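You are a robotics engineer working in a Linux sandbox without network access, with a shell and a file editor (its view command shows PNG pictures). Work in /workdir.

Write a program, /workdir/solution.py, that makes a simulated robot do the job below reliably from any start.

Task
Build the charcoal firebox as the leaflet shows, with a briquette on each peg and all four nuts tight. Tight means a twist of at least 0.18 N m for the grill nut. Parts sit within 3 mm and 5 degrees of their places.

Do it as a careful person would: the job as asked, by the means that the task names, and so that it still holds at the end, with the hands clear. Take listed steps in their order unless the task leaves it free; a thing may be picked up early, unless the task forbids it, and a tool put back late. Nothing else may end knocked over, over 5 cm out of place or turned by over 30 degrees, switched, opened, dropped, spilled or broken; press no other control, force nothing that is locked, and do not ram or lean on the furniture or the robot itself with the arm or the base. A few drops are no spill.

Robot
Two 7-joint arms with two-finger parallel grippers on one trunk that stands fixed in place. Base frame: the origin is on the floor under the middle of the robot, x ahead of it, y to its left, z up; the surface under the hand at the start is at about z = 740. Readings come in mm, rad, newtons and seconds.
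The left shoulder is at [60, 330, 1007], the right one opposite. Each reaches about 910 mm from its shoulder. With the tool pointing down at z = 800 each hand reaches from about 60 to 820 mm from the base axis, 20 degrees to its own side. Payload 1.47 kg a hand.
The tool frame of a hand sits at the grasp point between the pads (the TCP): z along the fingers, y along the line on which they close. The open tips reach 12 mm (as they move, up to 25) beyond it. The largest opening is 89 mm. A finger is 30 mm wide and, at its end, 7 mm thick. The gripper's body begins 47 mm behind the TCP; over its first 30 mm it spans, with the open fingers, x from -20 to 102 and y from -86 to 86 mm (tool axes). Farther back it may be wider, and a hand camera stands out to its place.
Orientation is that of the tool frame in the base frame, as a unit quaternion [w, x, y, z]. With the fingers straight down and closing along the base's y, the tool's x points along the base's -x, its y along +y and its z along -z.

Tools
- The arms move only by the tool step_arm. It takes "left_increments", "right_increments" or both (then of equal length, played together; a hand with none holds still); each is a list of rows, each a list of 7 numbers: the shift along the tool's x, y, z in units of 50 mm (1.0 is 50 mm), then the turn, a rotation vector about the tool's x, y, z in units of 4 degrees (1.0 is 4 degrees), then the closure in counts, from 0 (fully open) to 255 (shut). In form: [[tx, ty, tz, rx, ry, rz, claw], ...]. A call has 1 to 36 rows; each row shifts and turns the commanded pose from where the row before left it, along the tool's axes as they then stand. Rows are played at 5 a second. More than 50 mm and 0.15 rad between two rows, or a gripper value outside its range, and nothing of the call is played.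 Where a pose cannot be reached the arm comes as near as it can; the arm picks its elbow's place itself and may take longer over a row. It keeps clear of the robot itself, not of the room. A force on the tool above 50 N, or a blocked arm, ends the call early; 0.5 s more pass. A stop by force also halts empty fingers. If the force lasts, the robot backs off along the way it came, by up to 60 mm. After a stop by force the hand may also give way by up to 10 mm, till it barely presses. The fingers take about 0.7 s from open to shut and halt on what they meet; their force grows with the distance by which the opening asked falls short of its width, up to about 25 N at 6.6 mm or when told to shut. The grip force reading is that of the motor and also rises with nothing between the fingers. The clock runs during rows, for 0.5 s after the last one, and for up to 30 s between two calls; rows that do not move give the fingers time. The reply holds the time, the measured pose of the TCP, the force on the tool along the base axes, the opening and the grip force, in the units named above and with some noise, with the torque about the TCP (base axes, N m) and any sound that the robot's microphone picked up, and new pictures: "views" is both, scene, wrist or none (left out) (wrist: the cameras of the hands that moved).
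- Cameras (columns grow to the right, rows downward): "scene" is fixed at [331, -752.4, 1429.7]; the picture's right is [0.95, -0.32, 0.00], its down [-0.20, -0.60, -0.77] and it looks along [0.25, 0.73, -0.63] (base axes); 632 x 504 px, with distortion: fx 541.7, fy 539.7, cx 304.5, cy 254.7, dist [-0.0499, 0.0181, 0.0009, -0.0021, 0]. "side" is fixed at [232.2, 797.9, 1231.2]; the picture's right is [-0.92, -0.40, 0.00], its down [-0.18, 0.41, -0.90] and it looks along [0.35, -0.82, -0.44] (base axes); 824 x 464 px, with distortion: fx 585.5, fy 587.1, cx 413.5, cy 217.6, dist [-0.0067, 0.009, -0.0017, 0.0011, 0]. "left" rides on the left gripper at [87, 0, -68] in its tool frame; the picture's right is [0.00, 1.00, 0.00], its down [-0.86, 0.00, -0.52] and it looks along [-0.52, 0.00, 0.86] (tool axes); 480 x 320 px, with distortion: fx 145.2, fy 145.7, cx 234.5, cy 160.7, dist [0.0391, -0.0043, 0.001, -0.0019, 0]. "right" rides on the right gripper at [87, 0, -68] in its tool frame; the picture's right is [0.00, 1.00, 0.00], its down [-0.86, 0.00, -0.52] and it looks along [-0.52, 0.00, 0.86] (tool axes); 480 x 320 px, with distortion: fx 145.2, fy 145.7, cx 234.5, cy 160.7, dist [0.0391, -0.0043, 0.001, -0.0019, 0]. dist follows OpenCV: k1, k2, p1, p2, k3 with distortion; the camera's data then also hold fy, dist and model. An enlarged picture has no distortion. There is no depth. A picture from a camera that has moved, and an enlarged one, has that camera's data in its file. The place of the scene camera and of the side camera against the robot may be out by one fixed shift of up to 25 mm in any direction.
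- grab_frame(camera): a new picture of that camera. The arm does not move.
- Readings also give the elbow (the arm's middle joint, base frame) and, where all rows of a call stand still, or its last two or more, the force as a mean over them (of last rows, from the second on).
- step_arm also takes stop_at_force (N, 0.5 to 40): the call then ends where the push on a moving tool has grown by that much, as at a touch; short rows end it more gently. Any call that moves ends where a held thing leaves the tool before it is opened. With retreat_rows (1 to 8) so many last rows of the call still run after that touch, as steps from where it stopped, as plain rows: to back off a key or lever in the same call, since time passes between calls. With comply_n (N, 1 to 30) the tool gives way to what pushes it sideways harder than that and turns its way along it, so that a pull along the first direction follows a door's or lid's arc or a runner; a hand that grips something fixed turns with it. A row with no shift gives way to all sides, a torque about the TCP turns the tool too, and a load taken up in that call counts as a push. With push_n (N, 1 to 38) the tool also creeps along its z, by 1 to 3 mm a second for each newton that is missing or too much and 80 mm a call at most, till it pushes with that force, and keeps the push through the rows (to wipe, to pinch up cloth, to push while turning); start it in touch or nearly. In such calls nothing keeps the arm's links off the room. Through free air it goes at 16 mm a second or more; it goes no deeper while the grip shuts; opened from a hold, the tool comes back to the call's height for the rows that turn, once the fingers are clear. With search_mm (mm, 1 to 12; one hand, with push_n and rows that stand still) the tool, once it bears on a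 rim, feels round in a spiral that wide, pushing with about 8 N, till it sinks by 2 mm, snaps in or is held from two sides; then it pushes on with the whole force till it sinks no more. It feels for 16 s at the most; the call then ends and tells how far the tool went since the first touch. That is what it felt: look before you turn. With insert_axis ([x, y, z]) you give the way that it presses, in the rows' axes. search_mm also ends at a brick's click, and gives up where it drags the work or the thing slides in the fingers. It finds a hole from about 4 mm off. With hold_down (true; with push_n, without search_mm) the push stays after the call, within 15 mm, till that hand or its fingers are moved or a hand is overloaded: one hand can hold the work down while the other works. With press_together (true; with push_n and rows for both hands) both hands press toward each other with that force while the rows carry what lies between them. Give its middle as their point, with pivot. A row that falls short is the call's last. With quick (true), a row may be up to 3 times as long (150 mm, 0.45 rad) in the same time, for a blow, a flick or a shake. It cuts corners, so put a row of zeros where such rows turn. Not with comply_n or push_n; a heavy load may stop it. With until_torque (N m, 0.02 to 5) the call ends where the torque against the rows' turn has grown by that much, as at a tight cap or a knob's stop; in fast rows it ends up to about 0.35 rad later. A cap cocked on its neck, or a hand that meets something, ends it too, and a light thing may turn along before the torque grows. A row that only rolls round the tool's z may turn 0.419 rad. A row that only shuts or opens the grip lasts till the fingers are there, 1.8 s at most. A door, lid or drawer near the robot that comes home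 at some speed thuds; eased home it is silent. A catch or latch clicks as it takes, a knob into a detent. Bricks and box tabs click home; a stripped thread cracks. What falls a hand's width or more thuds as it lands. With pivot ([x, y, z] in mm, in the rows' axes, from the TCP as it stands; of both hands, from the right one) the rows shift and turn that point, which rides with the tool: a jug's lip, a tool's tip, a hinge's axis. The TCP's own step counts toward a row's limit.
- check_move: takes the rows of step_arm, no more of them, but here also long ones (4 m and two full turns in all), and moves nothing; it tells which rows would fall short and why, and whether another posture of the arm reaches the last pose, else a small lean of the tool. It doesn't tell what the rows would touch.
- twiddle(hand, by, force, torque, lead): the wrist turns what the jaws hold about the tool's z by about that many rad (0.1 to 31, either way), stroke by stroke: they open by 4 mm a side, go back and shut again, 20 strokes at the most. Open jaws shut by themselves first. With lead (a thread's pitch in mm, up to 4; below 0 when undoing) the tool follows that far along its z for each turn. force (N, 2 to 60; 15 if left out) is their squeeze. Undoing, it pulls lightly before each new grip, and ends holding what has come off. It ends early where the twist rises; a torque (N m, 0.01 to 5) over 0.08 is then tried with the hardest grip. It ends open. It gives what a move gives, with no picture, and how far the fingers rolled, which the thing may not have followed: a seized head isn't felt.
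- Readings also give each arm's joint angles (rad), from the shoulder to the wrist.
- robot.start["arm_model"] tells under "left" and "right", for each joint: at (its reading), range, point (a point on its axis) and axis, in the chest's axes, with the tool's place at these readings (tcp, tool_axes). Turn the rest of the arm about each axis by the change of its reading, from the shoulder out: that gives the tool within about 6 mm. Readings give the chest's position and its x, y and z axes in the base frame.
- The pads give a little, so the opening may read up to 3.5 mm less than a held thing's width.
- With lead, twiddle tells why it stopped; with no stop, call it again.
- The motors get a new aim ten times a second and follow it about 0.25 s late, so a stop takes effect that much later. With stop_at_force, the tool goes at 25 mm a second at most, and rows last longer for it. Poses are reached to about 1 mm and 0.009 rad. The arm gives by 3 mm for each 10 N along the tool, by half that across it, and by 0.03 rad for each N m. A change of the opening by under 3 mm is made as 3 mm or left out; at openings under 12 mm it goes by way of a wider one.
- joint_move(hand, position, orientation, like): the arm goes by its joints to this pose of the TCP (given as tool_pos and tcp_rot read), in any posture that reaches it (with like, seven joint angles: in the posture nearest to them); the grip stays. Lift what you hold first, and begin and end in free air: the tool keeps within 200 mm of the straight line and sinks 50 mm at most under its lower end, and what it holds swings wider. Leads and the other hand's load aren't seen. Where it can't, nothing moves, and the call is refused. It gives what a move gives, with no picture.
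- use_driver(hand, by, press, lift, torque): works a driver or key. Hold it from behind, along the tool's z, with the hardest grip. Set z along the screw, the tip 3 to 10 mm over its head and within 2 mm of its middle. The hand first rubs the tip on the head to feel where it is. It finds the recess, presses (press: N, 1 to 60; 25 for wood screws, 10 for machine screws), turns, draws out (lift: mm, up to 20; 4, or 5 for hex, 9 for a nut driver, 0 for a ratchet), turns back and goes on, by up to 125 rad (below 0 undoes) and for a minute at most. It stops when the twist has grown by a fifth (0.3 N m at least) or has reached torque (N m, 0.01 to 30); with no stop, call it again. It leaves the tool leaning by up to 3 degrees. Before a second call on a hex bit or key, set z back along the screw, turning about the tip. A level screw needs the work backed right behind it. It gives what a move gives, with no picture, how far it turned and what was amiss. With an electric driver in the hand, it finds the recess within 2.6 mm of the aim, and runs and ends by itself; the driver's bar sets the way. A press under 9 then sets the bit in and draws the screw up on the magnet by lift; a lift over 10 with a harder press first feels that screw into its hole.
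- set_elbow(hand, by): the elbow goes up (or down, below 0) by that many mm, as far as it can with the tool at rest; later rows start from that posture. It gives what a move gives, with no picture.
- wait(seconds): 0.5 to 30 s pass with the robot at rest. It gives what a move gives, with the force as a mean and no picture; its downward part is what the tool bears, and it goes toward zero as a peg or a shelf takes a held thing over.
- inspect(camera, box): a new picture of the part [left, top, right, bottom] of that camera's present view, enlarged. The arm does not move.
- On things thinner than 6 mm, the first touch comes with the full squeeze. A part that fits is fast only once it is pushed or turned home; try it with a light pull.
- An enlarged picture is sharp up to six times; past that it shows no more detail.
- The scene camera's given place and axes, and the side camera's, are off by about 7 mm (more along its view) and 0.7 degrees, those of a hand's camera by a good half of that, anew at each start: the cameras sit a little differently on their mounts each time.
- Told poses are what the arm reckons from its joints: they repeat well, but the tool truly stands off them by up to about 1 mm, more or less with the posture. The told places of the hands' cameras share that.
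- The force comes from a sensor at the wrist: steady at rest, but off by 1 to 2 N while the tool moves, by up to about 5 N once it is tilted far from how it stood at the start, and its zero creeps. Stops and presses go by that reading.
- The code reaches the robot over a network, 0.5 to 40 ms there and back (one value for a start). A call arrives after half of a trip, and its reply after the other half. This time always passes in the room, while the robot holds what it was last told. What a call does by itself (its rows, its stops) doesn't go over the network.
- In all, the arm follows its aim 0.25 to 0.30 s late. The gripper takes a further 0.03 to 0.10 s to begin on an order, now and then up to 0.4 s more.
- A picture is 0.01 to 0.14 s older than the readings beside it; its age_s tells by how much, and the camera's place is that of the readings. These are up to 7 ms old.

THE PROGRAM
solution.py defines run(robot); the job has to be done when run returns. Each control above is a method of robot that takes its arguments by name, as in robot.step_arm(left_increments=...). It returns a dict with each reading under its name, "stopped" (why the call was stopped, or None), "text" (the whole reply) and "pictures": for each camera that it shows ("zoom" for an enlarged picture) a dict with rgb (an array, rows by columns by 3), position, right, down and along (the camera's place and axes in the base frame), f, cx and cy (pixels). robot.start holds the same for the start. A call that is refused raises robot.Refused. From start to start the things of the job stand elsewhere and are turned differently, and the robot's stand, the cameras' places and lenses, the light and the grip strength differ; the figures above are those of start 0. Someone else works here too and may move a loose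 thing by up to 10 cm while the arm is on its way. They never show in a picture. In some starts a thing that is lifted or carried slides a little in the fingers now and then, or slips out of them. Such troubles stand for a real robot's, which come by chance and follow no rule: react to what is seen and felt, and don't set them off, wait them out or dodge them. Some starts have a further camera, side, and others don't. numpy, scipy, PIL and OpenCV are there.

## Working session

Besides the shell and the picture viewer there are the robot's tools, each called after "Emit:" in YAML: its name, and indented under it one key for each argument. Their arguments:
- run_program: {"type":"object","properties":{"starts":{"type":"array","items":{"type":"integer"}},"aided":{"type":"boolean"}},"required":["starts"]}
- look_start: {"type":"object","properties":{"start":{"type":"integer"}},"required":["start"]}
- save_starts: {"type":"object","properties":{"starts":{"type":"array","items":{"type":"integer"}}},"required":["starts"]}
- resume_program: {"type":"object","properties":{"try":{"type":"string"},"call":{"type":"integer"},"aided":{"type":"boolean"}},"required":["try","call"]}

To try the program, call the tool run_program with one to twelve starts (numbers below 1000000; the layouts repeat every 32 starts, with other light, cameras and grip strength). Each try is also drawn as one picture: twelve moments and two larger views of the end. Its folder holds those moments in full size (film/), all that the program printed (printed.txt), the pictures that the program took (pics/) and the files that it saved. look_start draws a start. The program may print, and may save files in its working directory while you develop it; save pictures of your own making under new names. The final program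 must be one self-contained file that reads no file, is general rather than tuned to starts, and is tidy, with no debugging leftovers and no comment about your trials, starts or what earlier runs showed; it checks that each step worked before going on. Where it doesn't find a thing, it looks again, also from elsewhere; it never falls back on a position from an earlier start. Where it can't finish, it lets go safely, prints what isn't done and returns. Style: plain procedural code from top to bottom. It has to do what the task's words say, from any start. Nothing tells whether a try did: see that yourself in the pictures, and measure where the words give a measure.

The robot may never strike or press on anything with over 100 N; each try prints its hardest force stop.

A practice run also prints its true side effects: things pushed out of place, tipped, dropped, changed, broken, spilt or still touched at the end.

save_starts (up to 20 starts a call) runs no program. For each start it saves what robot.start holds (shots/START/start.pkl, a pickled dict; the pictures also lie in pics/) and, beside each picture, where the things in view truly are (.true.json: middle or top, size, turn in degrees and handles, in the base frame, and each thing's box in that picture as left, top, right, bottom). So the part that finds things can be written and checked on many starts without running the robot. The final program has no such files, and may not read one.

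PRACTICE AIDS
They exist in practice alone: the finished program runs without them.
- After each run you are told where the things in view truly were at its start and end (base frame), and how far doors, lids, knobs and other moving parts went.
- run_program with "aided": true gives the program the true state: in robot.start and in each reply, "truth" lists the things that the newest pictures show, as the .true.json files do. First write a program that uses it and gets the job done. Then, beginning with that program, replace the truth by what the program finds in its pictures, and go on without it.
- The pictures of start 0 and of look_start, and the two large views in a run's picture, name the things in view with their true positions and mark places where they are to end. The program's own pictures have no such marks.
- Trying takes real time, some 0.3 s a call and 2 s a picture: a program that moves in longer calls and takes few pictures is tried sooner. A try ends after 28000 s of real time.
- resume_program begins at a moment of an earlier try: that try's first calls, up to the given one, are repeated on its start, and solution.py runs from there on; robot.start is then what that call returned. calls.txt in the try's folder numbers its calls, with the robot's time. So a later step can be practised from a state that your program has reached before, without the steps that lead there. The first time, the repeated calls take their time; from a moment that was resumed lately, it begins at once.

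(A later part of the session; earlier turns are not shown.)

```bash
cd /workdir; cat src/55*.py
```

```text
# ---------------------------------------------------------------- finding things

FIELD = np.stack(np.meshgrid(np.arange(200.0, 1000, 4), np.arange(-640.0, 780, 4), indexing="ij"), -1)
ON_TABLE = np.ones(FIELD.shape[:2], bool)
ON_LEVEL = doubt((20, 20, 0.2), (0.05, 0.05, 5))
WOOD = {}      # the table's tints, as each hand's camera sees them


def tints(picture):
    """For each pixel: red against blue, red against green, and brightness, as logarithms."""
    red, green, blue = np.moveaxis(np.log(cv2.GaussianBlur(picture["rgb"].astype(np.float32), (0, 0), 1.0) + 4), 2, 0)
    return np.stack([red - blue, red - green, (red + green + blue) / 3], -1)


def colours(picture):
    """Which pixels have each of the parts' colours."""
    if "colours" not in picture:
        warm, red, bright = np.moveaxis(tints(picture) - WOOD[picture["hand"]], 2, 0)
        wooden = (np.abs(warm) < 0.15) & (np.abs(red) < 0.1)
        bright = bright - np.median(bright[wooden] if wooden.any() else bright)
        grey = (warm < -0.26) & (red > -0.45)
        picture["colours"] = {"dark": grey & (bright < -0.25), "light": grey & (bright > -0.4), "wood": wooden,
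                              "steel": (warm < -0.17) & (red > -0.45) & (bright > -0.6),
                              "red": (red > 0.17) & (red > 0.55 * warm), "teal": red < -0.5,
                              "yellow": (warm > 0.35) & (red < 0.35 * warm)}
    return picture["colours"]


def silhouette(picture, solids):
    mask = np.zeros(picture["rgb"].shape[:2], np.uint8)
    for solid in placed_solids(solids, inverse(camera(picture))):
        seen = solid[1] if solid[1][:, 2].min() > 10 else cloud_of([solid], 10.0)
        seen = seen[seen[:, 2] > 10]
        if len(seen):
            cv2.fillConvexPoly(mask, cv2.convexHull(np.round(pixels(picture, seen)).astype(np.int32)), 1)
    return mask


def votes(colour, height, pictures, sought=()):
    """For each spot of the field, how many of the pictures show an unknown thing of this colour there."""
    points = np.concatenate([FIELD, np.full(FIELD.shape[:2] + (1,), height)], 2)
    shown, coloured = np.zeros(FIELD.shape[:2]), np.zeros(FIELD.shape[:2])
    for picture in pictures:
        solids = picture["hands"] + solids_of([part for part in without(THINGS, *sought) if part["colour"]])
        known = cv2.dilate(silhouette(picture, solids), np.ones((5, 5)))
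        uv = project(picture, points).astype(np.float32)
        weight = inside(picture, uv) * unit(camera(picture)[:3, 3] - points)[..., 2].clip(0) ** 6
        coloured += weight * cv2.remap((colours(picture)[colour] & (known == 0)).astype(np.float32), uv, None,
                                       cv2.INTER_LINEAR)
        shown += weight
    return coloured / (shown + 0.02) * ON_TABLE


def peaks(name, pictures, sought=()):
    """Spots where the pictures show an unknown thing of this kind's colour and size, the likeliest first."""
    _, width, height = LYING[name]
    tried, count = np.zeros(FIELD.shape[:2], bool), None
    while True:
        if count != len(THINGS):
            count, vote = len(THINGS), votes(KINDS[name]["colour"], TABLE + height, pictures, sought)
            vote = cv2.GaussianBlur(vote, (0, 0), width / 14) - 0.8 * cv2.GaussianBlur(vote, (0, 0), width / 6)
        if (vote * ~tried).max() < 0.06:
            return
        spot = FIELD[np.unravel_index((vote * ~tried).argmax(), vote.shape)]
        tried |= np.linalg.norm(FIELD - spot, axis=2) < 0.6 * width
        yield spot


def colour_share(part, pictures):
    """How much of the part has its colour in the pictures."""
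    points = np.concatenate([size * ends + (1 - size) * ends.mean(0)
                             for _, ends in solids_of([part])[:5] for size in (0.25, 0.5, 0.75)])
    hits = [False]
    for picture in pictures:
        uv = project(picture, points)
        shown = inside(picture, uv) & ~hidden(points, camera(picture)[:3, 3], blockers_of(part, picture))
        hits += list(colours(picture)[part["colour"]][tuple(np.round(uv[shown, ::-1]).astype(int).T)])
    return np.mean(hits)


def resting(name, R, spot, level):
    """The pose in which the part, turned by R, stands on this level with its middle over the spot."""
    model = KINDS[name]
    return frame((*(spot[:2] - (R @ model["middle"])[:2]), level - (model["corners"] @ R[2]).min()), R)


def spun(tilts, period, step):
    return [rot_z(a) @ R for R in tilts for a in np.arange(0, period, step)]


def leaning(turns, angle):
    return [L @ R for L in (rot_x(angle), rot_x(-angle), rot_y(angle), rot_y(-angle)) for R in turns]


# How each part may lie, how wide it shows from above, and how high its colour lies over the table.
LEVEL = [np.eye(3)]
LYING = {
    "hearth": (spun(LEVEL, 90, 3), 150, 26),
    "grate": (spun(LEVEL, 90, 5) + leaning(spun(LEVEL, 90, 9), 12), 90, 18),
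    "ash pan": (spun(LEVEL, 90, 5) + leaning(spun(LEVEL, 90, 9), 12), 90, 14),
    "grill": (spun(LEVEL, 180, 3) + leaning(spun(LEVEL, 180, 6), 7), 130, 22),
    "briquette": (spun(LEVEL, 60, 10) + leaning(spun(LEVEL, 60, 15), 17)
                  + spun([rot_y(90)], 180, 10), 34, 30),
    "nut": (LEVEL + leaning(LEVEL, 22) + spun([rot_x(48), rot_x(90)], 360, 20) + [rot_x(180)], 22, 15),
    "slide": (spun([rot_x(65), rot_x(80), rot_x(93), rot_x(-90), rot_x(0)], 360, 8), 45, 16),
    "front panel": (spun(LEVEL + [rot_x(-90), rot_x(85)], 360, 5), 60, 35),
    "side panel": (spun(LEVEL, 180, 5) + spun([rot_x(90)], 180, 5), 80, 5),
    "post": (spun([rot_x(90)], 360, 6), 24, 14),
}


def best_pictures(point, pictures, count=3):
    showing = [p for p in pictures if inside(p, project(p, point), 8)]
    return sorted(showing, key=lambda p: -unit(camera(p)[:3, 3] - point)[2])[:count]


def settle(name, poses, pictures):
    """Trial fits of such a part from each of these poses, both free to tilt and not."""
    weights = doubt((8, 8, 3), 10), doubt((8, 8, 0.3), (0.1, 0.1, 10))
    return [fitted(thing(name, pose), pose, weight, pictures, (4, 3, 2, 1.5, 1, 1)) for pose in poses for weight in weights]


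def find_at(name, spot, pictures, span):
    """The best fit of such a part within span of the spot, however it lies and on whatever."""
    heights, best = relief(TABLE + 19 if name == "grill" and not named("board") else TABLE), []
    for _, turns in itertools.groupby(LYING[name][0], key=lambda R: round(R[2, 2], 2)):
        poses = [resting(name, R, spot, heights[tuple(cells(spot))]) for R in turns]
        best += best_poses(thing(name, poses[0]), poses, grid(3.0, span, span, 0), pictures[:2], 3.0, 2, heights=heights)
    return best_of(settle(name, best, pictures), pictures,
                   lambda part: 0.03 * (abs(part["pose"][2, 2] - best[0][2, 2]) < 0.001)
                   - 0.012 * min(12.0, abs(landing(part, np.zeros((1, 3)), heights)[0, 2])))


def find(name, pictures, count=1, at_once=3, last_seen=()):
    """Looks for so many more parts of this kind in the pictures; adds them to THINGS and returns them."""
    _, width, height = LYING[name]
    searches = ((spot, 9 + 0.15 * width) for spot in itertools.islice(peaks(name, pictures), count + 4))
    found, doubtful = [], []

    def accept(part):
        if len(found) < count and all(np.linalg.norm(centre(part) - centre(p)) > 0.5 * width for p in named(name)):
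            found.append(part)
            THINGS.append(part)

    for spot, span in itertools.chain(searches, [(spot[:2], 48.0) for spot in last_seen]):
        views = best_pictures(vec(*spot, TABLE + height), pictures, at_once)
        if views:
            part = find_at(name, spot, views, span)
            share = colour_share(part, views)
            say("find", name, round(part["support"], 2), round(share, 2), fmt(part["pose"]))
            if part["support"] > 0.52 and share > 0.5:
                accept(part)
            elif share > 0.35 and is_there(part, views, 0.47 - 0.12 * share):
                doubtful.append(part)
        if len(found) == count:
            break
    for part in sorted(doubtful, key=lambda part: -part["support"]):
        accept(part)
    return found


def patch(vote, size):
    """The spots of the field in those patches of the vote that have room for this size (mm by mm)."""
    labels = cv2.connectedComponents((vote > 0.5).astype(np.uint8))[1]
    cores = cv2.erode((labels > 0).astype(np.uint8), np.ones((size[0] // 4, size[1] // 4)), borderValue=0)
    return FIELD[np.isin(labels, labels[cores > 0])]


def find_table(pictures):
    for hand in HANDS:
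        WOOD[hand] = np.median([np.median(tints(p), (0, 1)) for p in pictures if p["hand"] == hand], 0)
    wood = FIELD[cv2.medianBlur((votes("wood", TABLE, pictures) > 0.5).astype(np.uint8), 11) > 0]
    ON_TABLE[:] = ((FIELD > wood.min(0) + (-40, 8)) & (FIELD < wood.max(0) - (0, 8))).all(2)


def find_clutter(pictures):
    """Adds the leaflet and the cloth to THINGS, as things to keep clear of."""
    paper = patch(cv2.blur(votes("light", TABLE, pictures), (15, 1)) * (FIELD[..., 0] > 500), (12, 200))
    if len(paper):
        near = paper[:, 0].min()
        foot = paper[paper[:, 0] < near + 40, 1]
        wedge = plate(vec([near - 6, 0], [near + 250, 0], [near + 250, 260], [near + 200, 260]),
                      foot.min() - 10, foot.max() + 10, "")
        THINGS.append({"name": "leaflet", "pose": frame(TABLE * UP), **kind(wedge, colour="light", spacing=8.0)})
    cloth = patch(votes("teal", TABLE + 25, pictures), (24, 24))
    if len(cloth):
        rim = cv2.approxPolyDP(cv2.convexHull(cloth.astype(np.float32)), 4, True)[:, 0]
        heap = [prism(rim.mean(0) + (rim - rim.mean(0)) * size, 0, top, "") for size, top in ((0.9, 25), (0.7, 75))]
        THINGS.append({"name": "cloth", "pose": frame(TABLE * UP), **kind(*heap, spacing=4.0)})


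def find_near(name, poses, pictures, span, weight, least):
    """Fits a thing that has to stand near one of these poses; adds it to THINGS if it is there."""
    part = thing(name, poses[0])
    views = best_pictures(centre(part), pictures, 4)
    step = max(2.0, span / 14)
    part["pose"] = best_poses(part, poses, grid(step, span, span, 0), views, step, keep=1)[0]
    fit([part], [weight], views, (3, 2, 1.5, 1, 1) if span else (1.5, 1))
    part["support"] = support(part, views)
    say("near", name, round(part["support"], 2), fmt(part["pose"]))
    found = [part] if part["support"] > least else []
    THINGS.extend(found)
    return found


def facing_robot(part):
    """The part's pose set level on the table, with its front to the robot."""
    yaw = wrap(heading(part["pose"][:, 0]) + 90, 90 if part["name"] == "hearth" else 180) - 90
    return frame((*part["pose"][:2, 3], TABLE), rot_z(yaw))


def find_rack(pictures):
    """The rack, known by the red panel in it."""
    red = cv2.GaussianBlur(votes("red", TABLE + 45, pictures), (0, 0), 6)
    guess = frame((*FIELD[np.unravel_index(red.argmax(), red.shape)], TABLE), rot_z(-90)) @ frame((45, 10, 0))
    guesses = [guess @ frame(R=rot_z(a)) for a in np.arange(-6, 6.1, 1.5)]
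    for rack in find_near("rack", guesses, pictures, 56.0, ON_LEVEL, 0.25):
        THINGS.append(thing("slide's stand", rack["pose"] @ frame((-45, -58, 8))))


def find_board(pictures):
    """The grill and the board that it lies on."""
    for grill in find("grill", pictures):
        guesses = [facing_robot(grill) @ frame((55, -60, 0), rot_z(a)) for a in range(-7, 8)]
        find_near("board", guesses, pictures, 20.0, ON_LEVEL, 0.25)


def find_again_with_load(board, pictures):
    """Fits the rack or the board afresh; what stands on it goes along with it."""
    before, views = board["pose"], best_pictures(centre(board), pictures)
    load = [part for part in without(THINGS, hearth(), *built(), *HELD.values())
            if part["name"] in KINDS and (np.abs(apply(inverse(before), centre(part))[:2]) < (135, 150)).all()]
    turned, whole = [before @ frame(R=rot_z(a)) for a in range(-8, 9, 2)], dict(board, members=load)
    if views and refine(whole, ON_LEVEL, best_poses(whole, turned, grid(3.0, 45, 45, 0), views, 3.0, most=150), views) > 0.3:
        say("board", board["name"], round(whole["support"], 2), np.round(gap(before, whole["pose"]), 1))
        for part in load:
            part["pose"] = whole["pose"] @ inverse(before) @ part["pose"]


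def free_slots(name, part=None):
    """The slots for parts of this kind in which no other is known to stand, each with the thing that it is in."""
    holder, slots = SLOTS.get(name, (None, []))
    return [(base, slot) for base in named(holder) for slot in slots
            if all(gap(base["pose"] @ slot, other["pose"])[0] > 20 for other in without(loose(name), part))]


def find_in_slots(name, pictures):
    found = []
    for base, slot in free_slots(name):
        leans = [base["pose"] @ slot @ frame(R=rot_x(a)) for a in (0, -2, 2)]
        found += find_near(name, leans, pictures, 0, doubt(0.5, 0.5), 0.42 if name == "slide" else 0.3)
    while missing(name) < 0:
        forget(found.pop(np.argmin([part["support"] for part in found])))
    return found


def find_in_place(name, pictures):
    """Looks whether such a part has come to lie in the place that is to be filled next."""
    for step, place in STEPS[len(built()):][:1]:
        part = thing(step, hearth()["pose"] @ place)
        views = best_pictures(centre(part), pictures)
        if step == name and views and all(misfit(other, part["pose"])[0] > 15 for other in loose(name)):
            refine(part, doubt(2, 2), best_poses(part, [part["pose"]], grid(1.0, 4, 4, 0), views, 1.0), views)
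            if colour_share(part, views) > 0.35 and is_there(part, views):
                THINGS.append(part)
                return [part]
    return []


def missing(name):
    return sum(step == name for step, _ in STEPS) - len(named(name))


def find_parts(name, pictures, last_seen=()):
    """Looks for the parts of this kind that are missing; returns those that it finds."""
    found = find_in_slots(name, pictures)
    if missing(name) > 0:
        found += find_in_place(name, pictures)
    if missing(name) > 0:
        found += find(name, pictures, missing(name), last_seen=last_seen)
    return found


def find_firebox(pictures):
    """Looks for the hearth with what is built on it, wherever it now stands; returns whether it is found."""
    whole, poses = firebox(), []
    for spot in [centre(whole)[:2], *itertools.islice(peaks("hearth", pictures, whole["members"]), 3)]:
        turned = [frame((*spot, TABLE), whole["pose"][:3, :3] @ rot_z(a)) for a in range(-44, 45, 2)]
        views = best_pictures(vec(*spot, TABLE), pictures, 2)
        poses += best_poses(whole, turned, grid(3.0, 39, 39, 0), views, 3.0, keep=2, most=150)
    if refine(whole, ON_LEVEL, poses, pictures, reaches=(4, 2.5, 1.5, 1, 1)) < 0.35:
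        return False
    say("firebox", round(whole["support"], 2), fmt(whole["pose"]), np.round(gap(whole["pose"], hearth()["pose"]), 1))
    show("firebox", pictures[:3], [whole])
    hearth()["pose"] = whole["pose"] if built() else facing_robot(dict(hearth(), pose=whole["pose"]))
    follow_hearth()
    return True
```

```bash
cd /workdir; cat src/60*.py src/70*.py
```

```text
# ---------------------------------------------------------------- choosing grips and moves

ACROSS, ALONG = vec(1, 0, 0), vec(0, 1, 0)
HOVER, APPROACH, MOST_LEAN = 45.0, 22.0, 57.0
TABLE_TOP = {"name": "table", "pose": frame()}
SETBACKS = []  # the hands and grips with which the present step has gone wrong


def grips(width, axis, point, leans, depths, toward=-UP, margin=7.0, cost=0.0):
    """Ways to hold a part: closing along axis, the fingertips so deep beyond the point, at each lean."""
    ways = []
    for lean, side, (rank, depth) in itertools.product(leans, (1, -1), enumerate(depths)):
        y, z = side * axis, turn(math.radians(lean) * axis) @ toward
        pose = frame(vec(*point) + z * (depth - tip_reach(width)), np.c_[np.cross(y, z), y, z])
        ways.append({"holding": pose, "taking": pose, "width": width, "slack": 2.5, "margin": margin,
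                     "cost": cost + 3 * rank + 0.1 * abs(lean)})
    return ways


def both_ways(*leans):
    return sorted({sign * lean for lean in leans for sign in (1, -1)}, key=abs)


def panel_grips():
    """A far panel is pinched with the tool askew, and swings into line as it leaves its slot."""
    hinge = frame((0, 0, 80))
    return grips(2, ALONG, (0, 0, 76), both_ways(0, 8, 16, 24), (22, 12), margin=8) + [
        dict(way, taking=hinge @ frame(R=rot_x(skew)) @ inverse(hinge) @ way["holding"], slack=9.0,
             cost=way["cost"] + 10 + abs(skew) / 2)
        for way in grips(2, ALONG, (0, 0, 80), both_ways(0, 12), (8,), margin=9) for skew in both_ways(7, 13, 19)]


def knob_grips():
    """The slide by its knob, with the fingers just clear of its face."""
    return [way for lean in (15, 30, 5, 45, 60) for way in
            grips(14, ACROSS, vec(0, -3, 40) - rot_x(lean) @ vec(0, 16, 0), (lean,), (0, -3), margin=5)]


GRIPS = {
    "ash pan": grips(2, ALONG, (0, -44, 12), both_ways(0, 8), (6, 4)),
    "grate": grips(78.8, unit(vec(1, 1, 0)), (0, 0, 26), both_ways(0, 10, 20), (10, 6), margin=5),
    "briquette": grips(33, ACROSS, (0, 0, 30), both_ways(0, 10, 20, 30, 40), (9, 4, -1))
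    + grips(38, ALONG, (0, 0, 22), both_ways(30, 45, 60, 90), (10, 5), cost=15),
    "post": grips(18, ACROSS, (0, 0, 88), both_ways(0, 8, 16, 24, 32), (22, 14))
    + grips(18, ACROSS, (0, 0, 70), both_ways(45, 55, 90), (4, 1, -2), cost=20),
    "side panel": panel_grips(),
    "front panel": panel_grips(),
    "slide": knob_grips()
    + grips(64, ACROSS, (0, 0, 38), both_ways(0, 25, 45, 55, 65), (8, 5.5, 3), toward=-ALONG, cost=10),
    "grill": grips(43.2, ALONG, (0, 0, 2.5), both_ways(0, 6, 12), (5,), margin=3.2)
    + grips(43.2, ALONG, (0, 19, 2.5), both_ways(0, 6, 12), (5,), margin=3.2, cost=8),
    "nut": grips(25.5, ACROSS, (0, 0, 9), (0, 20, 40, 50, 65, 90, 135, 180), (5, 2), margin=6),
}

# How each part can be set down on the table, to be taken afresh, and what that costs.
SET_DOWN = {
    "ash pan": [(0, spun(LEVEL, 90, 45))],
    "grate": [(0, spun(LEVEL, 90, 45))],
    "grill": [(0, spun(LEVEL, 180, 45))],
    "briquette": [(0, LEVEL), (20, spun([rot_y(90)], 180, 45))],
    "post": [(0, spun([rot_x(90)], 360, 45))],
    "slide": [(10, spun([rot_x(65)], 360, 45))],
    "nut": [(0, LEVEL), (40, spun([rot_x(90)], 360, 90))],
}


def strain(hand, T, rise):
    """A cost for working at this pose and so far above it; infinite where the arm cannot."""
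    lean = math.degrees(math.atan2(math.hypot(T[0, 2], T[1, 2]), -T[2, 2]))
    if lean > MOST_LEAN:
        return math.inf
    spare = min(spare_reach(hand, T), spare_reach(hand, shifted(T, rise * UP)))
    twist = abs(lean_and_roll(hand, T)[1] - 180)
    if spare < 6 or twist > 150 or np.hypot(*wrist(hand, T)[:2]) < 190:
        return math.inf
    return 0.2 * lean + 0.03 * twist + 0.2 * max(0.0, twist - 115) + 0.6 * max(0.0, 25 - spare)


def options_at(part, base, place, rise, cost=0.0):
    """The part at this place on the base, in each of the turns in which it looks the same."""
    return [{"base": base, "place": place @ S, "pose": base["pose"] @ place @ S, "rise": rise, "cost": cost}
            for S in part["alike"]]


def ranked(hand, grip, options):
    costs = [(o["cost"] + strain(hand, o["pose"] @ grip, o["rise"]), o) for o in options]
    return sorted([pair for pair in costs if pair[0] < math.inf], key=lambda pair: pair[0])


def roomiest(choices, grip, width, margins, around):
    """Of the ranked options, the best that leaves the fingers room: (cost, option, opening)."""
    best = (math.inf, None, None)
    for (cost, option), (rank, margin) in itertools.product(choices, enumerate(margins)):
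        if cost + 3 * rank < best[0]:
            T, wide = option["pose"] @ grip, min(max(width + 2 * margin, 13), FULL_OPENING)
            room = min(clearance(T, gripper(wide), around), clearance(T, gripper(width), around),
                       clearance(shifted(T, 15 * UP), gripper(wide), around))
            total = cost + 3 * rank + 5 * max(0.0, 3.5 - room)
            if room > 0.8 and total < best[0]:
                best = (total, option, wide)
    return best


def plan_move(part, goals, hands=HANDS):
    """The best hand and grip to take the part from where it is to one of the goals, or None."""
    around = surroundings(without(THINGS, part.get("stands for", part)))
    starts = options_at(part, TABLE_TOP, part["pose"], HOVER)
    plan = {"cost": math.inf}
    for way, hand in itertools.product(sorted(GRIPS[part["name"]], key=lambda way: way["cost"]), hands):
        cost = way["cost"] + sum((4 + 8 * (way is failed)) * (hand == by) for by, failed in SETBACKS)
        ends = ranked(hand, way["holding"], goals) if cost < plan["cost"] else []
        begins = ranked(hand, way["taking"], starts) if ends else []
        if not begins or cost + begins[0][0] + ends[0][0] >= plan["cost"]:
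            continue
        taking, start, width = roomiest(begins, way["taking"], way["width"],
                                        sorted({way["margin"], min(way["margin"], 4.0)}, reverse=True), around)
        if cost + taking + ends[0][0] < plan["cost"]:
            leaving, goal, _ = roomiest(ends, way["holding"], way["width"], [3.0], around)
            if cost + taking + leaving < plan["cost"]:
                plan = {"cost": cost + taking + leaving, "hand": hand, "way": way, "start": start["pose"],
                        "goal": goal, "opening": width}
    return plan if plan["cost"] < math.inf else None


def free_spot(part, keep_off=()):
    """A bare spot of the table, handy for both arms, with room for the part and a hand around it."""
    spots = np.array([(x, y, TABLE + 4) for x in range(330, 561, 15) for y in range(-330, 421, 15)], float)
    spots = spots[spots[:, 0] > FIELD[ON_TABLE][:, 0].min() + 80 + part["radius"]]
    others = solids_of(without(THINGS, part) + list(keep_off))
    room = np.min([distances(spots + height * UP, others) for height in (0, 20)], 0) - part["radius"]
    return spots[np.argmax(np.minimum(room, 70) - 0.1 * np.hypot(spots[:, 0] - 400, spots[:, 1]))]


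def stopovers(part, keep_off=()):
    """Where the part can be set down between two grips: how it then rests, and how it may be let go."""
    name, spot, stops = part["name"], free_spot(part, keep_off), []
    for cost, turns in SET_DOWN.get(name, []):
        for pose in [resting(name, R, spot, TABLE) for R in turns]:
            stops.append((pose, [option for drop in ((0, 5) if name == "nut" else (0,)) for option in
                                 options_at(part, TABLE_TOP, shifted(pose, drop * UP), 30, cost + drop)]))
    for base, slot in free_slots(name, part):
        stops.append((base["pose"] @ slot, options_at(part, base, slot, 16 + APPROACH)))
    return stops


def next_move(part, goals, hands=HANDS):
    """The first of up to three moves that bring the part to one of the goals, or None."""
    for moves in (1, 2, 3):
        plan = plan_move(part, goals, hands) or plan_move(part, goals)
        if plan or moves == 3:
            return plan
        onward = [(plan_move({**part, "pose": pose, "stands for": part}, goals), options)
                  for pose, options in stopovers(part)]
        goals = [dict(o, cost=o["cost"] + then["cost"]) for then, options in onward if then for o in options]


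# ---------------------------------------------------------------- handling parts

OVERHEAD = rot_y(-16) @ downward(180)
WIDE = [115, 35, 355, 195]


def set_opening(hand, width):
    CLAW[hand] = float(np.clip(round((FULL_OPENING - width) / 0.35), 0, 255))
    command("step_arm", **{hand + "_increments": still(hand)})


def shut(hand):
    CLAW[hand] = 255.0
    command("step_arm", **{hand + "_increments": still(hand, 2)})


def feel(hand, goal, step, limit):
    """Goes straight to the goal in short rows; returns whether a push of so many newtons ended that."""
    stopped = play({hand: line(hand, tool(hand), goal, step)}, stop_at_force=limit)
    say("feel", hand, stopped, np.round(tool(hand)[:3, 3] - goal[:3, 3], 1), force(hand))
    return bool(stopped)


def adjust(hand, goal, points=np.zeros((1, 3)), within=0.3):
    """Brings points that ride with the tool over their places at the goal; returns whether the way was free."""
    for attempt in range(5):
        here, there = apply(tool(hand), points), apply(goal, points)
        say("adjust", np.round((there - here).mean(0), 2), np.round(np.abs(there - here)[:, :2].max(), 2), np.round(np.degrees(rotvec(goal[:3, :3] @ tool(hand)[:3, :3].T)), 2))
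        twist = rotvec(goal[:3, :3] @ tool(hand)[:3, :3].T)
        if np.linalg.norm(twist[:2]) < 0.01:
            twist[:2] = 0
            if np.linalg.norm((there - here)[:, :2], axis=1).max() < within + 0.06 * attempt \
                    and abs((there - here)[:, 2].mean()) < 1.5:
                break
        aim = frame(there.mean(0) - turn(twist) @ here.mean(0), turn(twist)) @ tool(hand)
        if feel(hand, aim, 5.0, 8):
            return False
    return True


def back_off(hand, height):
    play({hand: line(hand, tool(hand), within_reach(hand, shifted(tool(hand), height * UP)), 15.0)})


def come_down(hand, goal):
    """Takes the hand to a pose over its work, the last stretch by feel."""
    travel({hand: shifted(goal, 20 * UP)})
    if feel(hand, goal, 5.0, 7):
        back_off(hand, 25)


def park(hand):
    travel({hand: parking(hand)})


def make_room(hand, *spots):
    """Sends the other hand away if it is near one of the spots where this hand is to work."""
    other = OTHER[hand]
    side = 1 if other == "left" else -1
    for spot in spots:
        away = tool(other)[:3, 3] - spot
        if np.hypot(*away[:2]) < 260 or away[1] * side < 60:
            park(other)
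            return


def views_of(hand, part, directions, distance, facing=None):
    """Pictures of the part by the hand's camera, from as near to each of these directions as it gets."""
    make_room(hand, centre(part))
    pictures = []
    for wanted in directions:
        pose = viewpoint(hand, centre(part), wanted, distance, facing, seen_through=[part])
        if pose is not None:
            travel({hand: pose}, exactly=False)
            pictures.append(photo_of(hand, corners(part), 22))
    if not pictures:
        raise Trouble(f"the {hand} hand finds no place to see the {part['name']} from")
    return pictures


def look_down(spots, height=1140.0):
    """Wide pictures from above; spots gives, for each hand, the point to look down on."""
    travel({hand: within_reach(hand, frame(vec(*spot, height) - OVERHEAD @ CAMERA[:3, 3], OVERHEAD), 15)
            for hand, spot in spots.items()}, exactly=False)
    return [photo(hand, WIDE) for hand in spots]


def refit(part, pictures):
    """Fits a loose part afresh near its known place; returns whether the pictures show it there."""
    forget(part)
    leans = (0, -2, 2) if "panel" in part["name"] else (0,)
    poses = best_poses(part, [part["pose"] @ frame(R=rot_x(a)) for a in leans], grid(1.5, 6, 6, 3), pictures, 1.5, 2)
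    trials = settle(part["name"], poses + [part["pose"]], pictures)
    if part["name"] in MOVABLE:
        trials.append(find_at(part["name"], centre(part), pictures, 12))
    best = best_of(trials, pictures)
    found = is_there(best, pictures)
    THINGS.append(part)
    say("refit", part["name"], [round(t["support"], 2) for t in trials], np.round(centre(best) - centre(part), 1), fmt(best["pose"]))
    show("refit", pictures, [best], [part])
    if found:
        part["pose"] = best["pose"]
    return found


def examine(hand, part, facing):
    """Looks at a loose part closely from two sides; returns the pictures."""
    toward_arm = heading(LINK[hand] - centre(part))
    sides = [direction(toward_arm + 70, 25), direction(toward_arm - 70, 25)]
    if part["name"] == "slide":
        edge = heading(part["pose"][:3, 0])
        sides = [direction(edge + 90, 45), direction(edge - 90, 45)]
    pictures = views_of(hand, part, sides, 170 + part["radius"], facing)
    if not refit(part, pictures):
        raise Lost(f"the {part['name']} is not where it was", part)
    return pictures


def reach_for(hand, part, grip, pictures=()):
    """Brings the open fingers round the part, after a last look at it from just above."""
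    make_room(hand, centre(part))
    come_down(hand, shifted(part["pose"] @ grip, HOVER * UP))
    last = photo_of(hand, corners(part))
    before = part["pose"]
    pictures = [p for p in pictures if p["hand"] == hand] + [last]
    refine(part, doubt(1.5, 1.5 if len(pictures) > 1 else 0.2),
           best_poses(part, [part["pose"]], grid(1.0, 4, 4, 2), [last], 1.0), pictures,
           [1.0] * (len(pictures) - 1) + [0.1])
    say("last look", round(support(part, [last]), 2), np.round(gap(part["pose"], before), 1))
    show("last", [last], [part])
    if support(part, [last]) < 0.33:
        raise Lost(f"the {part['name']} is not under the hand", part)
    grasp = part["pose"] @ grip
    if not adjust(hand, shifted(grasp, (HOVER - 10) * UP), within=0.7) \
            or feel(hand, shifted(grasp, 5 * UP), 5.0, 7) or feel(hand, grasp, 1.7, 7):
        raise Trouble(f"the fingers met something on their way down to the {part['name']}")


def take(part, plan, pictures):
    """Picks the part up as planned."""
    hand, way = plan["hand"], plan["way"]
    part["pose"] = plan["start"]
    set_opening(hand, plan["opening"])
    reach_for(hand, part, way["taking"], pictures)
    shut(hand)
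    say("shut", opening(hand), way["width"])
    if not -3.5 < opening(hand) - way["width"] < way["slack"] or opening(hand) < EMPTY:
        set_opening(hand, plan["opening"])
        raise Trouble(f"the fingers missed the {part['name']}")
    swing_back = (part["pose"] @ (np.eye(4) - way["taking"] @ inverse(way["holding"])))[:3, 3] * (1, 1, 0)
    part.update(grip=inverse(way["holding"]), width=way["width"])
    HELD[hand] = part
    play({hand: [shifted(tool(hand), lift * UP + min(1.0, (lift / 14) ** 2) * swing_back) for lift in range(3, 25, 3)]},
         stop_at_force=18)
    back_off(hand, 25)
    check_grip(hand, [photo_of(hand, corners(part), 25)])


def trust(hand, pictures):
    """How far each camera may stand off its told place, as reckoned from this hand."""
    return [0.05 if picture["hand"] == hand else 1.0 for picture in pictures]


def in_fingers(hand):
    return doubt((1.5, 0.7, 1.5), (1.0, 1.5, 1.0), tool(hand)[:3, :3])


def swayed(hand, pictures, most, turn_step, shifts, step):
    """The likeliest poses of the held part, if it has turned between the pads by so much and slid by these shifts."""
    part, pad = HELD[hand], tool(hand) @ frame((0, 0, tip_reach(opening(hand)) - 10))
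    turned = [pad @ frame(R=rot_y(a)) @ inverse(pad) @ part["pose"] for a in range(-most, most + 1, turn_step)]
    return best_poses(part, turned, shifts @ pad[:3, :3].T, pictures, step)


def check_grip(hand, pictures):
    """Measures how the part sits in the fingers."""
    check_load(hand)
    part = HELD[hand]
    before, pad = part["pose"], tool(hand) @ frame((0, 0, tip_reach(opening(hand)) - 10))
    refine(part, in_fingers(hand), swayed(hand, pictures, 42, 3, grid(1.5, 24, 0, 27), 1.5), pictures, trust(hand, pictures))
    slip = inverse(pad) @ part["pose"] @ inverse(before) @ pad
    say("grip", np.round(slip[:3, 3], 1), np.round(np.degrees(rotvec(slip[:3, :3])), 1), round(part["support"], 2))
    part["grip"] = inverse(tool(hand)) @ part["pose"]
    show("grip", pictures, [part])


def let_go(hand, margin=3.0):
    part = HELD.pop(hand)
    set_opening(hand, max(part["width"] + 2 * margin, 13))
    back_off(hand, HOVER)
```

```bash
cd /workdir; cat src/80*.py
```

```text
# ---------------------------------------------------------------- putting parts in

# How far above its seat each part first meets what guides it, and what that is.
ENTRY = {"ash pan": 4, "grate": 7, "briquette": 26, "post": 14, "side panel": 90, "front panel": 90, "slide": 42,
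         "grill": 16, "nut": 11.6 - THREAD}
GUIDES = {"grate": "ash pan", "briquette": "grate", "side panel": "post", "front panel": "post",
          "slide": "front panel", "grill": "post", "nut": "post"}
PLATES = ("side panel", "front panel", "slide")
PITCH, TIGHT = 1.0, 0.2
ASIDE = [frame((x, y, 0)) for x, y in ((0, 0), (1.2, 0), (-1.2, 0), (0, 1.2), (0, -1.2))]
ASIDE_OF_PLATES = [frame((0, y, 0), rot_z(a)) for y, a in
                   ((0, 0), (0.6, 0), (-0.6, 0), (0, 0.9), (0, -0.9), (1.2, 0), (-1.2, 0), (1.9, 0), (-1.9, 0))]


def find_firebox_again(hand):
    """Looks from above for the firebox, first around its old place and then all over the table."""
    park(OTHER[hand])
    spot = centre(hearth())[:2]
    pictures = [p for aside in ((-110, 30), (10, -30)) for p in look_down({hand: spot + aside})]
    keep("firebox", pictures)
    if not find_firebox(pictures) and not any(find_firebox(survey(*manner)) for manner in SURVEYS):
        raise Trouble("the hearth is not to be found")


def find_base_again(hand, base):
    """Lifts the held part away and looks from above for what it is to go into."""
    back_off(hand, HOVER)
    if base is hearth():
        find_firebox_again(OTHER[hand])
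    else:
        park(hand)
        rack = named("rack")[0]
        find_again_with_load(rack, look_down({"left": centre(rack)[:2] - (60, 0)}))


def guides_of(name, place):
    reach = {"nut": 10, "side panel": 70, "front panel": 70}.get(name, 100)
    return [part for part in built()
            if part["name"] == GUIDES.get(name) and np.linalg.norm((part["place"] - place)[:2, 3]) < reach]


def guided(pose, guides):
    """The pose, shifted and turned as far as its guides stand off their places."""
    if not guides:
        return pose
    due, found = [], []
    for part in guides:
        top = part["corners"][part["corners"][:, 2] > part["corners"][:, 2].max() - 45]
        due.append(apply(nearest_alike(part, hearth()["pose"] @ part["place"]), top)[:, :2] @ (1, 1j))
        found.append(apply(part["pose"], top)[:, :2] @ (1, 1j))
    due, found = np.concatenate(due), np.concatenate(found)
    R = rot_z(np.angle(np.vdot(due - due.mean(), found - found.mean()), deg=True))
    return frame(vec(found.mean().real, found.mean().imag, 0) - R @ vec(due.mean().real, due.mean().imag, 0), R) @ pose


def watch(hand, seat, rise):
    """Sets the other hand's camera where it sees this hand's part go in, from its own side."""
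    other, part = OTHER[hand], HELD[hand]
    side, T = 1 if other == "left" else -1, seat @ inverse(part["grip"])
    azimuth = side * np.clip(120 + wrap(side * heading(T[:3, 1]) - 120, 180), 75, 140)
    target = apply(seat, part["middle"])
    target[2] = apply(seat, part["corners"])[:, 2].min() + rise - 8
    working = [hand_as_thing(shifted(T, height * UP), part["width"], 10.0) for height in (0, rise, rise + 80)]
    pose = viewpoint(other, target, direction(azimuth, 55), 330, avoid=working, seen_through=built() + [part])
    travel({other: parking(other) if pose is None else pose}, exactly=False)


def locate(base, parts, pictures, hand, least=0.36):
    """Measures the base, these parts on it and what the hand holds, all against each other.

    Returns whether the pictures show the base near where it was.
    """
    held, astray = [HELD[hand]] if hand in HELD else [], trust(hand, pictures)
    before = base["pose"] = frame(base["pose"][:3, 3], rot_z(heading(base["pose"][:, 0])))
    whole = firebox() if base is hearth() else dict(base, members=[base])
    turned = [before @ frame(R=rot_z(a)) for a in (-1.5, 0, 1.5)]
    poses = best_poses(whole, turned, grid(0.8, 6, 6, 0), pictures, 0.8, keep=2, most=300)
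    if refine(whole, doubt((1.5, 1.5, 0.5), (0.1, 0.1, 0.5)), poses, pictures, astray) < least:
        say("base lost", whole["support"]); show("lost", pictures, [whole])
        return False
    base["pose"], seen = whole["pose"], whole["support"]
    follow_hearth()
    for picture in pictures:
        picture.update(told=shifted(picture["told"], picture["shift"]), shift=np.zeros(3))
    near = np.minimum(astray, 0.3)
    for part in parts:
        refine(part, doubt((1, 1, 0.5), 1), best_poses(part, [part["pose"]], grid(0.7, 4, 4, 0), pictures, 0.7),
               pictures, near)
    for part in held:
        refine(part, in_fingers(hand), swayed(hand, pictures, 4, 1, grid(0.7, 3, 1, 3), 0.7), pictures, near)
    whole = firebox(parts) if base is hearth() else whole
    fit([whole] + parts + held, [doubt((0.7, 0.7, 0.4), (0.1, 0.1, 0.3))] + [doubt((1, 1, 0.5), 1)] * len(parts)
        + [in_fingers(hand)] * len(held), pictures, (2, 1.5, 1, 1), astray)
    base["pose"] = whole["pose"]
    for part in parts:
        part["sits"] = inverse(base["pose"]) @ part["pose"]
    follow_hearth()
    for part in held:
        part["grip"] = inverse(tool(hand)) @ part["pose"]
    say("build", np.round(gap(before, base["pose"]), 2), round(seen, 2), [round(support(p, pictures), 2) for p in parts + held],
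        np.round(pictures[-1]["shift"], 1), [np.round((p["sits"] - p["place"])[:3, 3], 1) for p in parts if "place" in p])
    show("build", pictures, [whole] + parts + held)
    return True


def check_room(hand, seat):
    """Makes sure that the hand, as it now holds the part, can bring it to this seat."""
    part = HELD[hand]
    T = seat @ inverse(part["grip"])
    room = clearance(T, gripper(part["width"]), surroundings(without(THINGS, part)))
    say("room", round(room, 1), round(spare_reach(hand, T)))
    if not can_reach(hand, T, 0.0) or room < -0.5:
        raise Trouble(f"the {part['name']} sits badly in the fingers")


def line_up(hand, goal):
    """Holds the part over its place and measures both by the cameras of both hands.

    Returns the poses in which the part enters its guides and in which it is seated.
    """
    part, base, rise = HELD[hand], goal["base"], goal["rise"]
    guides = guides_of(part["name"], goal["place"]) if base is hearth() else []
    stand_off = frame((0, -8 if part["name"] == "slide" else 0, 0))
    for least in (0.42, 0.37, 0.32):
        seat = base["pose"] @ goal["place"]
        check_room(hand, seat)
        make_room(hand, seat[:3, 3])
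        come_down(hand, shifted(seat, rise * UP) @ stand_off @ inverse(part["grip"]))
        watch(hand, seat, rise)
        mouth = apply(seat, part["middle"])
        mouth[2] = corners(part)[:, 2].min() - APPROACH
        pictures = [photo_of(h, np.r_[corners(part), mouth + grid(45, 45, 45, 0)]) for h in (hand, OTHER[hand])]
        check_grip(hand, pictures)
        if locate(base, guides, pictures, hand, least if base is hearth() else 0.3):
            seat = base["pose"] @ goal["place"]
            check_room(hand, seat)
            entry = shifted(guided(seat, guides), (rise - APPROACH) * UP)
            return entry, seat if "panel" in part["name"] else guided(seat, guides)
        find_base_again(hand, base)
    raise Trouble(f"the {base['name']} is not to be seen under the {part['name']}")


def lower(hand, entry, seat):
    """Lowers the held part, trying a little to each side where it meets a rim; returns whether it is seated."""
    part = HELD[hand]
    height = corners(part)[:, 2]
    leading = apply(part["grip"], part["corners"][height < height.min() + 3])
    depth = entry[2, 3] - seat[2, 3]
    for aside in ASIDE_OF_PLATES if part["name"] in PLATES else ASIDE:
        above = shifted(entry @ aside, 3 * UP)
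        if not adjust(hand, above @ inverse(part["grip"]), leading) and part["pose"][2, 3] > above[2, 3] + 3:
            return False
        lined_up = inverse(above) @ tool(hand)
        met = feel(hand, shifted(above, -(3 + min(7, depth + 2)) * UP) @ lined_up, 1.2, 5)
        say("peck", aside[:2, 3], round(heading(aside[:, 0]), 1), round(part["pose"][2, 3] - entry[2, 3], 1))
        if part["pose"][2, 3] < entry[2, 3] - min(2.5, depth / 2):
            break
        back_off(hand, above[2, 3] - part["pose"][2, 3])
    else:
        return False
    if not met and depth > 12:
        met = feel(hand, shifted(seat, 4 * UP) @ lined_up, 4.0, 6)
    if not met and depth > 5:
        feel(hand, shifted(seat, -2 * UP) @ lined_up, 1.0, 6)
    say("short", round(part["pose"][2, 3] - seat[2, 3], 1))
    return part["pose"][2, 3] < seat[2, 3] + 2


def check_seat(hand, part, base, place, pictures):
    """Measures a part that lies near its place; on the hearth it counts as built in only if it sits right."""
    if not locate(base, [part], pictures, hand) or not is_there(part, pictures):
        return False
    distance, angle = misfit(part, base["pose"] @ place)
    say("seat", part["name"], round(support(part, pictures), 2), round(distance, 1), round(angle, 1))
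    if distance > 2.7 or angle > (10 if part["name"] == "nut" else 4.5):
        return False
    if base is hearth():
        part.update(place=place, sits=inverse(base["pose"]) @ part["pose"])
    return True


def put_in(hand, goal):
    """Lowers the held part into its place, lets go, and looks how it sits."""
    part = HELD[hand]
    for attempt in range(3):
        if attempt == 2:
            find_base_again(hand, goal["base"])
        entry, seat = line_up(hand, goal)
        if lower(hand, entry, seat):
            let_go(hand)
            part["pose"] = seat
            check_seat(hand, part, goal["base"], goal["place"], [photo_of(h, corners(part), 30) for h in (hand, OTHER[hand])])
            return
        feel(hand, shifted(tool(hand), max(8.0, entry[2, 3] + 10 - part["pose"][2, 3]) * UP), 4.0, 15)
    raise Trouble(f"the {part['name']} would not go in")


def set_down(hand, goal):
    part = HELD[hand]
    make_room(hand, goal["pose"][:3, 3])
    come_down(hand, shifted(goal["pose"], goal["rise"] * UP) @ inverse(part["grip"]))
    check_grip(hand, [photo_of(hand, corners(part), 25)])
    T = goal["pose"] @ inverse(part["grip"])
    if adjust(hand, shifted(T, 15 * UP), within=1.5) and not feel(hand, shifted(T, 6 * UP), 4.0, 5):
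        feel(hand, shifted(T, -1.5 * UP), 1.0, 3)
    let_go(hand, 4.0)


def deliver(hand, goal):
    if goal["base"] is TABLE_TOP:
        set_down(hand, goal)
    else:
        put_in(hand, goal)


def put_back(hand):
    """Frees the hand of a part that it could not put in."""
    part = HELD[hand]
    check_grip(hand, [photo_of(hand, corners(part), 25)])
    grip, around = inverse(part["grip"]), surroundings(without(THINGS, part))
    as_held = resting(part["name"], part["pose"][:3, :3], free_spot(part), TABLE)
    options = [option for _, options in stopovers(part) for option in options]
    options += options_at(part, TABLE_TOP, as_held, 30, 200)
    goal = roomiest(ranked(hand, grip, options), grip, part["width"], [3.0], around)[1]
    deliver(hand, goal or options[-len(part["alike"])])


def lay_down(hand):
    """Lowers the held part straight down till something bears it, and lets go."""
    feel(hand, shifted(tool(hand), (TABLE - corners(HELD[hand])[:, 2].min()) * UP), 4.0, 4)
    let_go(hand)


def screw_down(hand):
    """Turns the nut between the open fingers till it is tight; returns whether the twist was reached."""
    for lead in (PITCH, PITCH, PITCH, 0.0):
        reply = command("twiddle", hand=hand, by=14.0, lead=lead, torque=TIGHT, force=60.0 if lead == 0 else 15.0)
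        say("twiddle", reply["stopped"], reply["text"].split("chest axes")[1].split("\n", 1)[1].replace("\n", " / "))
        if "torque" in (reply["stopped"] or ""):
            reply = command("twiddle", hand=hand, by=1.2, torque=1.3 * TIGHT, force=60.0)
            say("twiddle", reply["stopped"], reply["text"].split("chest axes")[1].split("\n", 1)[1].replace("\n", " / "))
            return True
    return False


def side_views(hand, part):
    """Pictures of a part on the hearth from two sides."""
    toward_arm = heading(LINK[hand] - centre(part))
    slant = 50 if part["name"] == "nut" else 35
    return views_of(hand, part, [direction(toward_arm + a, slant) for a in (-45, 45)], 180 + 1.5 * part["radius"])


def tighten(nut):
    """Screws down a nut that is set on its stud, and looks whether it went all the way."""
    home = shifted(nut["place"], -THREAD * UP)
    grip = shifted(GRIPS["nut"][0]["holding"], -0.5 * UP)
    upright = options_at(nut, hearth(), shifted(home, (nut["sits"] - home)[:3, 3]), HOVER)
    choices = [(cost + np.linalg.norm(tool(hand)[:3, 3] - centre(nut)) / 20, hand, option["pose"])
               for hand in HANDS for cost, option in ranked(hand, grip, upright)]
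    if not choices:
        raise Trouble("no hand gets at the nut")
    _, hand, nut["pose"] = min(choices, key=lambda choice: choice[0])
    park(OTHER[hand])
    set_opening(hand, 36)
    reach_for(hand, nut, grip)
    twisted = screw_down(hand)
    back_off(hand, HOVER)
    pictures = side_views(hand, nut)
    refine(nut, doubt(1.0, 0.2), best_poses(nut, [hearth()["pose"] @ home], grid(0.8, 3, 3, 8), pictures, 0.8), pictures)
    nut["sits"] = inverse(hearth()["pose"]) @ nut["pose"]
    locate(hearth(), [nut], pictures, hand)
    say("nut", twisted, round(nut["support"], 2), np.round((nut["sits"] - home)[:3, 3], 1))
    if not twisted or gap(nut["sits"], home)[0] > 2.7:
        raise Trouble("a nut is not tight yet")
    nut["tight"] = True
```

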